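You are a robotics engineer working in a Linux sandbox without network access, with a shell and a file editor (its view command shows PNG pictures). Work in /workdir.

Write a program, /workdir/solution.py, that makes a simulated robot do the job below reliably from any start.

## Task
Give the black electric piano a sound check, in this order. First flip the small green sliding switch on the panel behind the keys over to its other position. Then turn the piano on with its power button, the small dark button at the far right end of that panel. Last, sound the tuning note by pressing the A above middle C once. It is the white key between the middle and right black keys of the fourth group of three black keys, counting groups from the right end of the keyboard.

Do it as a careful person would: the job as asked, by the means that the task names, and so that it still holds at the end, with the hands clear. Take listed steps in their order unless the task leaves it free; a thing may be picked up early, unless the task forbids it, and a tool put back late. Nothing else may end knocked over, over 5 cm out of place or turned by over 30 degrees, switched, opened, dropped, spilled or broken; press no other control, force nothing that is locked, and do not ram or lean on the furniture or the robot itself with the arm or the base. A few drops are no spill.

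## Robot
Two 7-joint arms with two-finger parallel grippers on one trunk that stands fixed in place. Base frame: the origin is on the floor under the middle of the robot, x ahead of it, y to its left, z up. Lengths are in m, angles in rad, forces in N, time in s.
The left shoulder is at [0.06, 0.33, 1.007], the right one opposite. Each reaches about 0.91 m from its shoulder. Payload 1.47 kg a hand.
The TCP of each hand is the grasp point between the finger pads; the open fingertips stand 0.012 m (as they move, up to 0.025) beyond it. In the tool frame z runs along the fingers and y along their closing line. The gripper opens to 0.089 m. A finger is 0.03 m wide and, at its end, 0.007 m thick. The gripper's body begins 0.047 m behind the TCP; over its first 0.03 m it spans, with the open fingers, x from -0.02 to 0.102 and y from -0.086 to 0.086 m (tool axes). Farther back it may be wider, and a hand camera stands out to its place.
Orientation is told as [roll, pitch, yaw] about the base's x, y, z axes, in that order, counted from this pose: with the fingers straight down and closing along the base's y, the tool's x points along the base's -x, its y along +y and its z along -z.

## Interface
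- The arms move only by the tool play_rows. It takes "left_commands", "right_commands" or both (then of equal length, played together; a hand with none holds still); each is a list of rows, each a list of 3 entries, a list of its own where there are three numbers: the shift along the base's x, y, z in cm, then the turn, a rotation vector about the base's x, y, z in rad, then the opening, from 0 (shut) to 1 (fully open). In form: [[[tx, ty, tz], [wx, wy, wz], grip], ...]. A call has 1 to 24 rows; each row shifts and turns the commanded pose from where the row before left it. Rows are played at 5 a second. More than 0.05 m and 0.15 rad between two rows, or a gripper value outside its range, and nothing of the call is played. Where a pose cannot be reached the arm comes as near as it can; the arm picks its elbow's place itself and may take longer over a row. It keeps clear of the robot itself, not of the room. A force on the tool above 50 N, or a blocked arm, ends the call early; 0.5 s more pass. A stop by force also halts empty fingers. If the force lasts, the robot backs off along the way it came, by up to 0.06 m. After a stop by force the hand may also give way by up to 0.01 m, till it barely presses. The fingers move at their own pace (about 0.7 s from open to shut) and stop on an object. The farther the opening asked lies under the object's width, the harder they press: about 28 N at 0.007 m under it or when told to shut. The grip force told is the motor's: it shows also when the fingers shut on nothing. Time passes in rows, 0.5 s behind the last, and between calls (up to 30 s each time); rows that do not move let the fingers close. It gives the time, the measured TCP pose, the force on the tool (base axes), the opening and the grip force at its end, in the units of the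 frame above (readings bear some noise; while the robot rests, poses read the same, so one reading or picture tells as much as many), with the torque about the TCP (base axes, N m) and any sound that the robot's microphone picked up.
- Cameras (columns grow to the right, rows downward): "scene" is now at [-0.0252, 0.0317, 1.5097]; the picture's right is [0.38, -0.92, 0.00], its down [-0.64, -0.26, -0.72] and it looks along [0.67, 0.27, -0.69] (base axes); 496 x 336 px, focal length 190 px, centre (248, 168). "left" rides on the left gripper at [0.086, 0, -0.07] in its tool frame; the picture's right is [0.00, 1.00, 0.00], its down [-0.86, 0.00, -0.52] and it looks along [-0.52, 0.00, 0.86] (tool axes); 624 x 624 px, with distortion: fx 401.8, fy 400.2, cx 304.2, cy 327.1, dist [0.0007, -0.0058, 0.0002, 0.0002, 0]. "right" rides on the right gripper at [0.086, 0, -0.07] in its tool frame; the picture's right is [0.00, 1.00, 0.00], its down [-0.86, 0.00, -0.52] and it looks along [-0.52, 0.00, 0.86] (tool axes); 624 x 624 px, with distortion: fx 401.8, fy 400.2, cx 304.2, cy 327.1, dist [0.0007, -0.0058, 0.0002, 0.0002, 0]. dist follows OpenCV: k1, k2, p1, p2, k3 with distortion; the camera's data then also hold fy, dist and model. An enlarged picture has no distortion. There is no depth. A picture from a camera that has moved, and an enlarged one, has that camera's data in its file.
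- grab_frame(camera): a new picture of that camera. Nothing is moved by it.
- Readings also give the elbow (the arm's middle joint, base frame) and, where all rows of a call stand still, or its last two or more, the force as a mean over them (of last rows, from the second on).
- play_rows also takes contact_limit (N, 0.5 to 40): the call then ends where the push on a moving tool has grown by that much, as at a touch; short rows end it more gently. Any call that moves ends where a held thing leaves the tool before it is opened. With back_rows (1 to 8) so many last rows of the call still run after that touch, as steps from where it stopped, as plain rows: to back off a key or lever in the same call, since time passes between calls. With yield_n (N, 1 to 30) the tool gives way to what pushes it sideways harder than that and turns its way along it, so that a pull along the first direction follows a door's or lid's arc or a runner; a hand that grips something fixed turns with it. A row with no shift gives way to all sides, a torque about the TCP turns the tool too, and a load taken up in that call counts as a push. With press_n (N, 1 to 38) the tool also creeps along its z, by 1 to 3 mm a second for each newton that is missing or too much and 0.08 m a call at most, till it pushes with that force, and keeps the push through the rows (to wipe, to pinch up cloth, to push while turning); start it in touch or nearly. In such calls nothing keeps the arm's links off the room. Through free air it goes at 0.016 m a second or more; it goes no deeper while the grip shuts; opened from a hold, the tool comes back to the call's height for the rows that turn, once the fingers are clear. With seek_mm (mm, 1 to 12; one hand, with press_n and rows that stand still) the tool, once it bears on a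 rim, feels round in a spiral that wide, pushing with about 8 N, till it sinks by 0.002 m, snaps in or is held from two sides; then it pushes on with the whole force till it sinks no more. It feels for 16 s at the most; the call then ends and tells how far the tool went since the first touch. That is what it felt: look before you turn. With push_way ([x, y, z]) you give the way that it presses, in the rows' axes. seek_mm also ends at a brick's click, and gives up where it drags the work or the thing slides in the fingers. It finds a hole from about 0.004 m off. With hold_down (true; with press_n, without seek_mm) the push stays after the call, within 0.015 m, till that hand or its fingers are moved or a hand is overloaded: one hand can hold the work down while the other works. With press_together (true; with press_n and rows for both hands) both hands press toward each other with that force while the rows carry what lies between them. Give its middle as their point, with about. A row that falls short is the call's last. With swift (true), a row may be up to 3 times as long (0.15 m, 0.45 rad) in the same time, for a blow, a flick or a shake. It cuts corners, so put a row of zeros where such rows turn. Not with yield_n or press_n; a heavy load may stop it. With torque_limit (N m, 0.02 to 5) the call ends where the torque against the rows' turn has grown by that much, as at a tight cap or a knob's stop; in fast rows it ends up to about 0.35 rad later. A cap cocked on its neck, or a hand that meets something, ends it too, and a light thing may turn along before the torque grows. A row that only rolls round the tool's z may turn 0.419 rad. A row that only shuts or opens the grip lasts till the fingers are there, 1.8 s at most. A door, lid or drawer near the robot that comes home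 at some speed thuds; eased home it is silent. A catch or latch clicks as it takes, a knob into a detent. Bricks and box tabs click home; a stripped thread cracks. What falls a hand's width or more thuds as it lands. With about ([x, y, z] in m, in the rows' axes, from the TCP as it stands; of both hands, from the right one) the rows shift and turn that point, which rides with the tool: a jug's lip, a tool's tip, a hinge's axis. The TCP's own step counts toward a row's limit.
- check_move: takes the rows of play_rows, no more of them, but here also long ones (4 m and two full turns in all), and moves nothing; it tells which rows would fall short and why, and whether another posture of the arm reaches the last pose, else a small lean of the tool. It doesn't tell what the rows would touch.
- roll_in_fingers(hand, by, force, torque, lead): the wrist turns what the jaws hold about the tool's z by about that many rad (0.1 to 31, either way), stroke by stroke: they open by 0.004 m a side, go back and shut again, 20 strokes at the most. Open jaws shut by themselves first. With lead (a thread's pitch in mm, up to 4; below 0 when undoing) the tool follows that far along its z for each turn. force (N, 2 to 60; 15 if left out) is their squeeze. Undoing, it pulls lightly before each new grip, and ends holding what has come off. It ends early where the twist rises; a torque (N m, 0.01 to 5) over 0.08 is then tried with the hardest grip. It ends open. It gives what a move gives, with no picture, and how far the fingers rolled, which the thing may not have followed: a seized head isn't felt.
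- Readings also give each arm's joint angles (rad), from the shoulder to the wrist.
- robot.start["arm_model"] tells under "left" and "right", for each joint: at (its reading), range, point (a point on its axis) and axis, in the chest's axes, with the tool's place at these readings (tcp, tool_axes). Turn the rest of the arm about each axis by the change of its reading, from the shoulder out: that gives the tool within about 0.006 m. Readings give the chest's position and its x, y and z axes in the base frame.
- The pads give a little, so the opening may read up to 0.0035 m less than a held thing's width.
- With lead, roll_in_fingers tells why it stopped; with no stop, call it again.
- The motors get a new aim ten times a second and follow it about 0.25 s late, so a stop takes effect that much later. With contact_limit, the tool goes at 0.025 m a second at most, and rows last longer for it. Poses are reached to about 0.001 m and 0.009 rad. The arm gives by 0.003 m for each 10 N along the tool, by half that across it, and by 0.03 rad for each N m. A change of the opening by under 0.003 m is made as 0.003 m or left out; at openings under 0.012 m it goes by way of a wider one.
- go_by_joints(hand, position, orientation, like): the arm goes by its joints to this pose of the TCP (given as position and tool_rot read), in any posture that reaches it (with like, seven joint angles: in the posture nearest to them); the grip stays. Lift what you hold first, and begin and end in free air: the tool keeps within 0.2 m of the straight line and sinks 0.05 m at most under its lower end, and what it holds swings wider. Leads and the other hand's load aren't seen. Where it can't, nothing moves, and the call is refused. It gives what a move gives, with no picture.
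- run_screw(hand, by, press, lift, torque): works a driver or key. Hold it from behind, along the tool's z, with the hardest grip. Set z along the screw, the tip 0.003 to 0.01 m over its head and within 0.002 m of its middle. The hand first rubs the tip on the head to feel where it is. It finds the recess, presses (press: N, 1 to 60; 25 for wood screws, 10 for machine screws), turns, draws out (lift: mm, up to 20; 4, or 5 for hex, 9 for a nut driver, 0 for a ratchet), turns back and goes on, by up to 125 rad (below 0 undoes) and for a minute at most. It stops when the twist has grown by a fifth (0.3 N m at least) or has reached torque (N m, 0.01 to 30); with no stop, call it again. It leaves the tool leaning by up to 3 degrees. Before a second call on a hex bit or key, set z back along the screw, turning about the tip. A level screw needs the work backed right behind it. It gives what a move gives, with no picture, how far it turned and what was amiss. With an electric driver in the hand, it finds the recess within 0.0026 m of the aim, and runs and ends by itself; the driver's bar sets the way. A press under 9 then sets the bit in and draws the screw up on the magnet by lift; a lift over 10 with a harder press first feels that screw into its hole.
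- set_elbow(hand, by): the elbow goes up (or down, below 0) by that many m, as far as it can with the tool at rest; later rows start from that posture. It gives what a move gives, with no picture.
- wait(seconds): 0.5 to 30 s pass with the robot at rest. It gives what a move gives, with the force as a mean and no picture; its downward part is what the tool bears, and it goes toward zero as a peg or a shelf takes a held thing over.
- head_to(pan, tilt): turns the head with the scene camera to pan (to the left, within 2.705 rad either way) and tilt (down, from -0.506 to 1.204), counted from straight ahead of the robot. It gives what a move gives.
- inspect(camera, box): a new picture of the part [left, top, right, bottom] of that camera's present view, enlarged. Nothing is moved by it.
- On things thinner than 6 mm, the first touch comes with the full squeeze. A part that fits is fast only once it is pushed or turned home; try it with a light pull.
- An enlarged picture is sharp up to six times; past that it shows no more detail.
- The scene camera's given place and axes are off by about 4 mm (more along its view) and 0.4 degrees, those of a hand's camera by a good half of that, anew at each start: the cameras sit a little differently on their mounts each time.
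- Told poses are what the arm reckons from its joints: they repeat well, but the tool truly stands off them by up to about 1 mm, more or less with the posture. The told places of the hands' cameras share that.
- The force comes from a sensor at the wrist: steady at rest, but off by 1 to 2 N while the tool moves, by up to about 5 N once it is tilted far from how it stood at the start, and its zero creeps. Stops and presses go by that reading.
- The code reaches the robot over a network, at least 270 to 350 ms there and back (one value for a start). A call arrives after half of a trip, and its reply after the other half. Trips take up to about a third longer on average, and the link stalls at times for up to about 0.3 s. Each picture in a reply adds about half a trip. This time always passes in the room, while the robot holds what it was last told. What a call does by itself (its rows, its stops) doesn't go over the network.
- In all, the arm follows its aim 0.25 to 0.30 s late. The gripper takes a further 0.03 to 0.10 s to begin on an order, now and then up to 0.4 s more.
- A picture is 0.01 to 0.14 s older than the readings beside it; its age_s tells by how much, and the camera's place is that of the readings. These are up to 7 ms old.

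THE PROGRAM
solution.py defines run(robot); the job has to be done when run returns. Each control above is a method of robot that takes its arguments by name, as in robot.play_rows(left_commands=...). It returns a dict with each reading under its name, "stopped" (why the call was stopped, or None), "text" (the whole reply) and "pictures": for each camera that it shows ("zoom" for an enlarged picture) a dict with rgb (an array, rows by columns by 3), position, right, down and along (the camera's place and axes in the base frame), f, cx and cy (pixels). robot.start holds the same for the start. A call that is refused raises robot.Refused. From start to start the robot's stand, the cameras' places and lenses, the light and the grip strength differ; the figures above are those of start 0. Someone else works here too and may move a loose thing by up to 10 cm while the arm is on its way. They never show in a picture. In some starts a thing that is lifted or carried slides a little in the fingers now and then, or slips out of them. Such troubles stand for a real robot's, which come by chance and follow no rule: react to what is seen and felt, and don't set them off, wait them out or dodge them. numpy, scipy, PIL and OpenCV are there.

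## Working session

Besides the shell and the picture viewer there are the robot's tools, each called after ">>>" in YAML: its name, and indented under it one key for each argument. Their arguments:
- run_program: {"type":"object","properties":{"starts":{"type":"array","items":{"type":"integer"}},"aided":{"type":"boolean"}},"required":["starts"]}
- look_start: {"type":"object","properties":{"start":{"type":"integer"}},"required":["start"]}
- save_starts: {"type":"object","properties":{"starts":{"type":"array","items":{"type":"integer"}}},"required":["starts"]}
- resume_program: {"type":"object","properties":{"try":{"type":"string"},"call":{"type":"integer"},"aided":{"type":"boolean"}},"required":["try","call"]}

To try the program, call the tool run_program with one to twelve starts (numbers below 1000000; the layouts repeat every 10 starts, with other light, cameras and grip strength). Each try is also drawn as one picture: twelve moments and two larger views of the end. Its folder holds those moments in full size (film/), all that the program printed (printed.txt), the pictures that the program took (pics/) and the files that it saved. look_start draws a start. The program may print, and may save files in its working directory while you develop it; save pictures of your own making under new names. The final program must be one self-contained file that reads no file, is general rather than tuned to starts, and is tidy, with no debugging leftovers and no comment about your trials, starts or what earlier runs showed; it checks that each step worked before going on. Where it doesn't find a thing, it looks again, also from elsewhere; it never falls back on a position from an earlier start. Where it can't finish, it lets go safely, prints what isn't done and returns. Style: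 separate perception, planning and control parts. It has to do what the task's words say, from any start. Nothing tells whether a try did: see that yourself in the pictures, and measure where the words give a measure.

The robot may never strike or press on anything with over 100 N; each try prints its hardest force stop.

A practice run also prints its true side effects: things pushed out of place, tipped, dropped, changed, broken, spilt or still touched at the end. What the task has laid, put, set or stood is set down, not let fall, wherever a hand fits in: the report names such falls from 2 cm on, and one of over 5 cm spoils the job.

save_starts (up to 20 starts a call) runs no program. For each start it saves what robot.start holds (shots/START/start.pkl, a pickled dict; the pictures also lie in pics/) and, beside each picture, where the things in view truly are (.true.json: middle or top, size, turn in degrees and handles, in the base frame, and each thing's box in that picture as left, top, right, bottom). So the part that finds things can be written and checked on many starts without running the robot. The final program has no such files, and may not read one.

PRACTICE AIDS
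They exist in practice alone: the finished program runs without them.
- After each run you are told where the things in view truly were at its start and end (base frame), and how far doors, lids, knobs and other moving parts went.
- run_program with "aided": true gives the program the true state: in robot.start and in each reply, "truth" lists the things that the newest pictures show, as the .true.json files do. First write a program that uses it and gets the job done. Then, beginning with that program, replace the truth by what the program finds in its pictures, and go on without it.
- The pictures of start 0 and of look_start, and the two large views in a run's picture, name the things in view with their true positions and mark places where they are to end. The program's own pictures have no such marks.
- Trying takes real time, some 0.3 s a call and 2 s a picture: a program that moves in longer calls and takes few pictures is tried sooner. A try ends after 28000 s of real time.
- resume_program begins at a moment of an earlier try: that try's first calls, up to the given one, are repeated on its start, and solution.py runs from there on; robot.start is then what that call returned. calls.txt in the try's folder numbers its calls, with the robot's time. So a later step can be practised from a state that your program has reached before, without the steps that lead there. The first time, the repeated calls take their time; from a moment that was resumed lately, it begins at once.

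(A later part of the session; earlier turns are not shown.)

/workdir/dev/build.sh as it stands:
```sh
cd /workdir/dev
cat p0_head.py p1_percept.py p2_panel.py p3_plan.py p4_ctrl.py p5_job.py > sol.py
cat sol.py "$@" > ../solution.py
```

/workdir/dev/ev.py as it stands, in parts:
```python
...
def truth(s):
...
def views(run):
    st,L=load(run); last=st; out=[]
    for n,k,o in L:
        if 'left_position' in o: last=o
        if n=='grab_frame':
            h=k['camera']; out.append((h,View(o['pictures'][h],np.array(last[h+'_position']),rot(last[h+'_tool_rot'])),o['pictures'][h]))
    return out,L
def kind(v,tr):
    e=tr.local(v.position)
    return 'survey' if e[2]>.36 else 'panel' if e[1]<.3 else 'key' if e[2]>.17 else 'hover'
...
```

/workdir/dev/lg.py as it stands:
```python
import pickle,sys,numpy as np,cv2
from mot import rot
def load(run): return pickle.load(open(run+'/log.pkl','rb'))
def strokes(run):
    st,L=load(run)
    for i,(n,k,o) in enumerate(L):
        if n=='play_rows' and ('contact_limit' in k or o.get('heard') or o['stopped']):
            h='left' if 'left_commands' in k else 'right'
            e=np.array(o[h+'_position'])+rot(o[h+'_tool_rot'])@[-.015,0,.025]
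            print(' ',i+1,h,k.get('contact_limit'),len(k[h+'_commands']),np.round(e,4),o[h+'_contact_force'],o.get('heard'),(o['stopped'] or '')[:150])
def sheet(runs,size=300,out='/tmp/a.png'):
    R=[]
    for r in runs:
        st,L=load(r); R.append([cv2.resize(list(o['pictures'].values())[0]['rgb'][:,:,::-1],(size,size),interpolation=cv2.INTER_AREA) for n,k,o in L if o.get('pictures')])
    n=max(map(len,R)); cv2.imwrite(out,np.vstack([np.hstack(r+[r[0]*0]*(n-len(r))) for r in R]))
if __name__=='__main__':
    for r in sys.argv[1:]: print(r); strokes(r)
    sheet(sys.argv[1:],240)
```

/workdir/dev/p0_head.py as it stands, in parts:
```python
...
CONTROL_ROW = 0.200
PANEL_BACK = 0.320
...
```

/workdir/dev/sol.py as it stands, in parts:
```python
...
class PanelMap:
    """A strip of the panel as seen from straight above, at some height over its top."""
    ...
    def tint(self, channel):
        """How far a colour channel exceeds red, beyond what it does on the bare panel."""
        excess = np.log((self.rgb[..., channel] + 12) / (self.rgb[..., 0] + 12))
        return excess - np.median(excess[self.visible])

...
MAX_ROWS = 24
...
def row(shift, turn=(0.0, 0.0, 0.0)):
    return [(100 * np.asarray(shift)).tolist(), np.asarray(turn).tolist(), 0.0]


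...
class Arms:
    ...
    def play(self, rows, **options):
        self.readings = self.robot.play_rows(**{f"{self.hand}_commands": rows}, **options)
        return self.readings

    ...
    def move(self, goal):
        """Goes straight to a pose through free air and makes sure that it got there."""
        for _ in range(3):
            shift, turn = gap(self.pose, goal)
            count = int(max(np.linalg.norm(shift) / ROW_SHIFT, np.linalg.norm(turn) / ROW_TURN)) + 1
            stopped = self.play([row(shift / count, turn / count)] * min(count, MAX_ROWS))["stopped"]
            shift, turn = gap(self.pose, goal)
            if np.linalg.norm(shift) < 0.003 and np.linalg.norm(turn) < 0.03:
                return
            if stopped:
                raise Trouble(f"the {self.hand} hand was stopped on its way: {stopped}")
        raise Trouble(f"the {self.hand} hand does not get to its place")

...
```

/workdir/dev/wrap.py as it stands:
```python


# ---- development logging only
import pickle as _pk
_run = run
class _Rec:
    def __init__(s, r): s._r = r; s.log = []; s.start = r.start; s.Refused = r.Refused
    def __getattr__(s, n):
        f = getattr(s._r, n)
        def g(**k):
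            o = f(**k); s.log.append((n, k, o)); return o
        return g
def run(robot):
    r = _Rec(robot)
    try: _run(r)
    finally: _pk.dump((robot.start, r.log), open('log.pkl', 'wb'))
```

View /workdir/runs/007_start28/film.png

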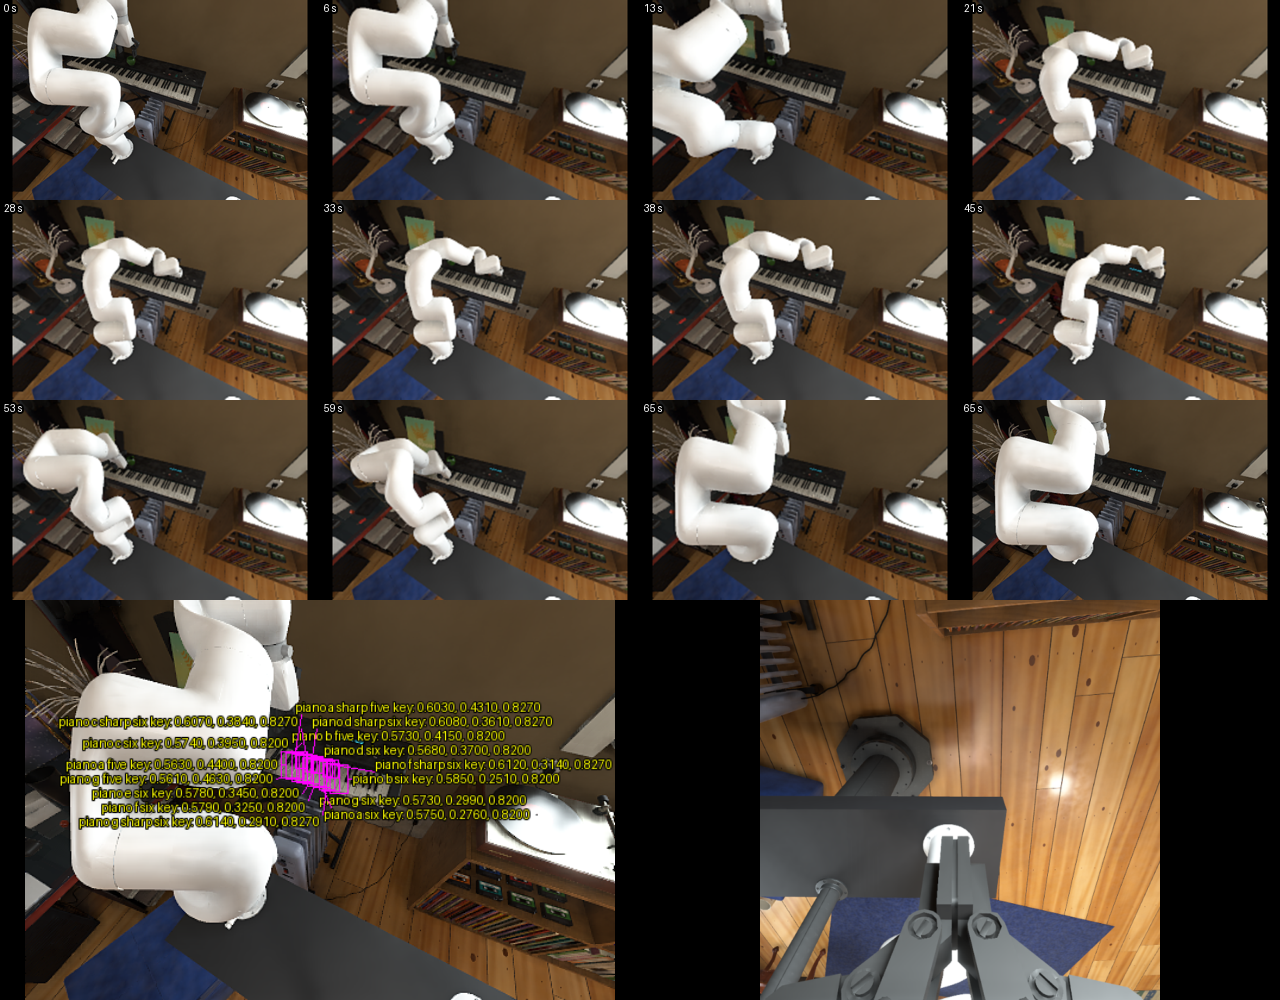

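```bash
cd /workdir/dev; cat > dv.py <<'EOF'
from ev import *
from stress_aug import aug
tiles=[]
for run in sys.argv[1:]:
    s=int(re.search(r'start(\d+)',run).group(1)); tr=truth(s); V,L=views(run); n=0; out=[]
    for h,v,pic in V:
        if kind(v,tr)=='panel':
            n+=1
            if n in (3,4):
                p=PanelMap(v,tr,(CONTROL_ROW+.04,PANEL_BACK))
                t=ndimage.gaussian_filter(p.tint(2),2)
                grey=p.rgb.mean(axis=2); st=ndimage.white_tophat(grey,size=24)
                box=np.ix_((p.depths>.262)&(p.depths<.29),(p.lefts>.14)&(p.lefts<.22))
                out.append(f"n{n} {h[0]} tint {np.median(t[box]):.2f} glow {((st>70)&(p.tint(2)>0)&p.visible).sum()*.25:.0f}mm2 grey {np.median(grey[p.visible]):.0f} peak {np.percentile(st[box],99):.0f}")
                im=np.zeros((160,800,3),np.uint8); a=p.rgb[::-1,::-1].clip(0,255).astype(np.uint8)[:160,-800:]; im[:a.shape[0],-a.shape[1]:]=a
                tiles.append(im)
    print(s,' | '.join(out))
rows=[np.hstack(tiles[i:i+2]) for i in range(0,len(tiles),2)]
cv2.imwrite('disp_tiles.png',np.vstack(rows)[...,::-1])
EOF
cat > stress_aug.py <<'EOF'
import numpy as np, cv2
rng=np.random.default_rng(1)
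def aug(pic):
    im=pic['rgb'].astype(np.float32)/255
    p=dict(gain=rng.uniform(.5,1.5),cast=rng.uniform(.87,1.13,3),blur=rng.uniform(.01,1.3),noise=rng.uniform(0,6),gamma=rng.uniform(.8,1.25),haze=rng.uniform(0,.12))
    im=cv2.GaussianBlur(im,(0,0),p['blur'])**p['gamma']*p['gain']*p['cast']+p['haze']
    im=im*255+rng.normal(0,p['noise'],im.shape)
    return dict(pic,rgb=im.clip(0,255).astype(np.uint8)),{k:np.round(v,2).tolist() for k,v in p.items()}
EOF
python dv.py ../runs/007_start* ../runs/006_start{4,7}
```

```text
20 n3 r tint 0.85 glow 0mm2 grey 47 peak 5 | n4 r tint 0.80 glow 1119mm2 grey 61 peak 193
21 n3 r tint 0.78 glow 0mm2 grey 40 peak 5 | n4 r tint 0.63 glow 1072mm2 grey 52 peak 195
23 n3 r tint 0.78 glow 0mm2 grey 36 peak 5 | n4 r tint 0.82 glow 1012mm2 grey 48 peak 204
25 n3 r tint 0.75 glow 0mm2 grey 39 peak 5 | n4 r tint 0.57 glow 1065mm2 grey 58 peak 196
26 n3 l tint 0.77 glow 0mm2 grey 40 peak 6 | n4 l tint 1.16 glow 948mm2 grey 44 peak 214
28 n3 l tint 0.76 glow 0mm2 grey 36 peak 3 | n4 l tint 0.89 glow 1012mm2 grey 36 peak 211
29 n3 r tint 0.88 glow 0mm2 grey 48 peak 4 | n4 r tint 1.06 glow 1094mm2 grey 64 peak 193
4 n3 r tint 0.75 glow 0mm2 grey 40 peak 3 | n4 r tint 1.15 glow 1019mm2 grey 50 peak 182
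7 n3 l tint 0.83 glow 0mm2 grey 44 peak 6 | n4 l tint 0.88 glow 1035mm2 grey 48 peak 212
```

View /workdir/dev/disp_tiles.png

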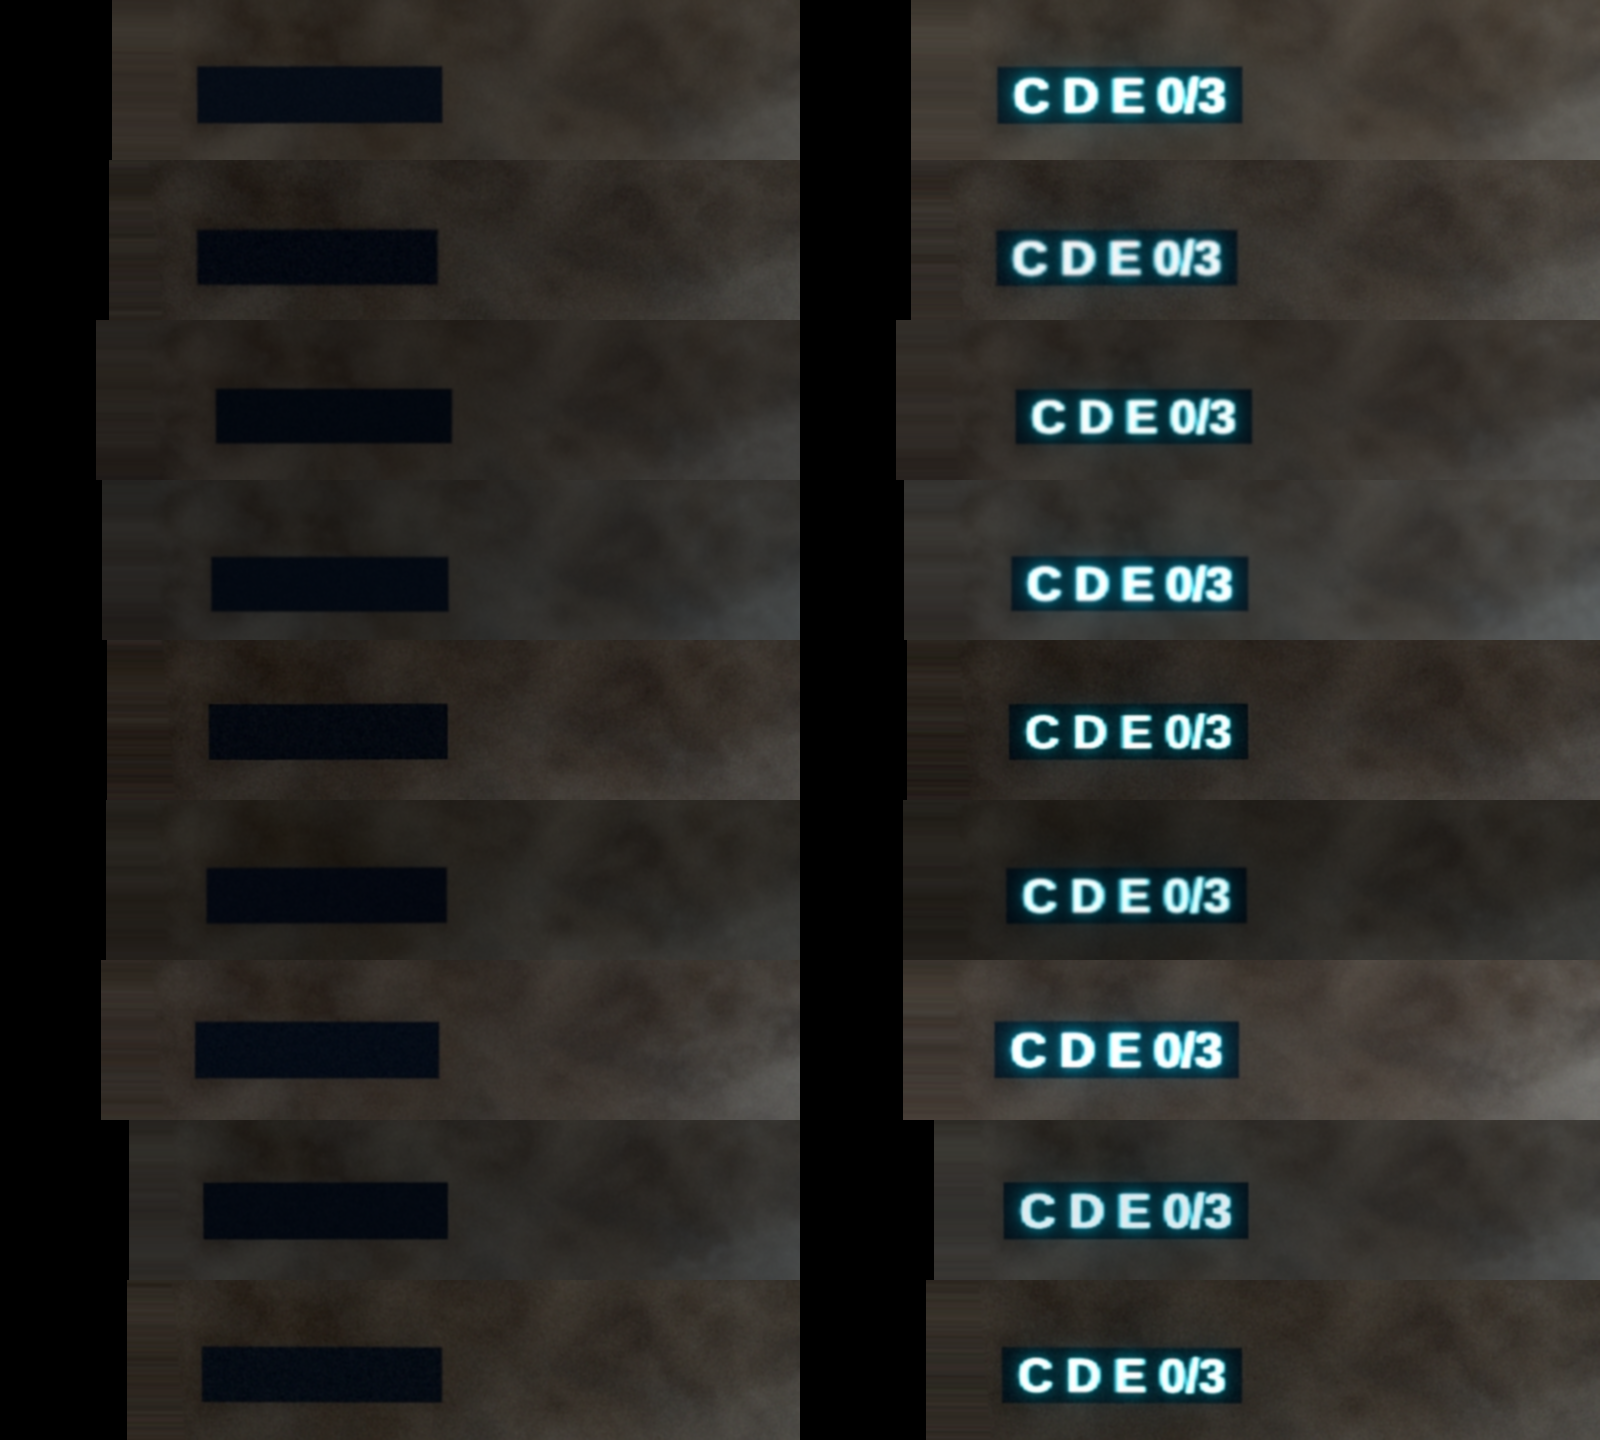

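```bash
cd /workdir/dev; sh build.sh wrap.py; awk 'length>100{print FILENAME":"FNR": "length}' sol.py; python -m pyflakes sol.py 2>&1 | head; for n in $(grep -oE '^[A-Z_]+ =' sol.py | tr -d ' ='); do c=$(grep -cw $n sol.py); [ $c -lt 2 ] && echo unused $n; done; head -c 1800 ../runs/007_start28/calls.txt; ls ../runs/007_start28 ../runs/007_start28/pics
```

```text
sol.py:561: 101
python3.13: No module named pyflakes
1 3.1 s play_rows
2 6.4 s play_rows
3 9.6 s play_rows
4 12.8 s play_rows
5 13.2 s check_move
6 15.4 s play_rows
7 15.7 s grab_frame
8 17.7 s check_move
9 21.1 s play_rows
10 21.4 s grab_frame
11 21.9 s check_move
12 24.2 s play_rows
13 27.8 s play_rows
14 29.6 s play_rows
15 33.1 s play_rows
16 34.6 s play_rows
17 34.9 s check_move
18 36.2 s play_rows
19 36.5 s grab_frame
20 37.0 s check_move
21 38.1 s play_rows
22 38.4 s grab_frame
23 38.9 s check_move
24 40.6 s play_rows
25 45.1 s play_rows
26 46.5 s play_rows
27 46.9 s check_move
28 48.5 s play_rows
29 48.8 s grab_frame
30 49.4 s check_move
31 52.6 s play_rows
32 53.0 s grab_frame
33 53.6 s check_move
34 55.0 s play_rows
35 55.4 s grab_frame
36 59.5 s play_rows
37 60.9 s play_rows
38 62.5 s play_rows
39 65.1 s play_rows
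../runs/007_start28:
calls.txt
film
film.png
log.pkl
pics
printed.txt
solution.py

../runs/007_start28/pics:
000_left.json
000_left.png
000_right.json
000_right.png
000_scene.json
000_scene.png
009_left.json
009_left.png
013_left.json
013_left.png
024_left.json
024_left.png
027_left.json
027_left.png
036_left.json
036_left.png
040_left.json
040_left.png
043_left.json
043_left.png
```

```bash
cd /workdir/dev; python - <<'EOF'
s=open('p4_ctrl.py').read()
old='''            stopped = self.play([row(shift / count, turn / count)] * min(count, MAX_ROWS))["stopped"]
'''
new='''            rows = [row(shift / count, turn / count)] * min(count, MAX_ROWS)
            stopped = self.play(rows)["stopped"]
'''
assert old in s
open('p4_ctrl.py','w').write(s.replace(old,new))
EOF
sh build.sh wrap.py; awk 'length>100{print FILENAME":"FNR": "length}' sol.py; python -c "import sol"; tail -20 ../solution.py
```

```text
    except (Trouble, robot.Refused) as trouble:
        print(f"The {arms.hand} hand is not back at rest ({trouble}).")
    if not to_do:
        print("The sound check is done.")


# ---- development logging only
import pickle as _pk
_run = run
class _Rec:
    def __init__(s, r): s._r = r; s.log = []; s.start = r.start; s.Refused = r.Refused
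    def __getattr__(s, n):
        f = getattr(s._r, n)
        def g(**k):
            o = f(**k); s.log.append((n, k, o)); return o
        return g
def run(robot):
    r = _Rec(robot)
    try: _run(r)
    finally: _pk.dump((robot.start, r.log), open('log.pkl', 'wb'))
```

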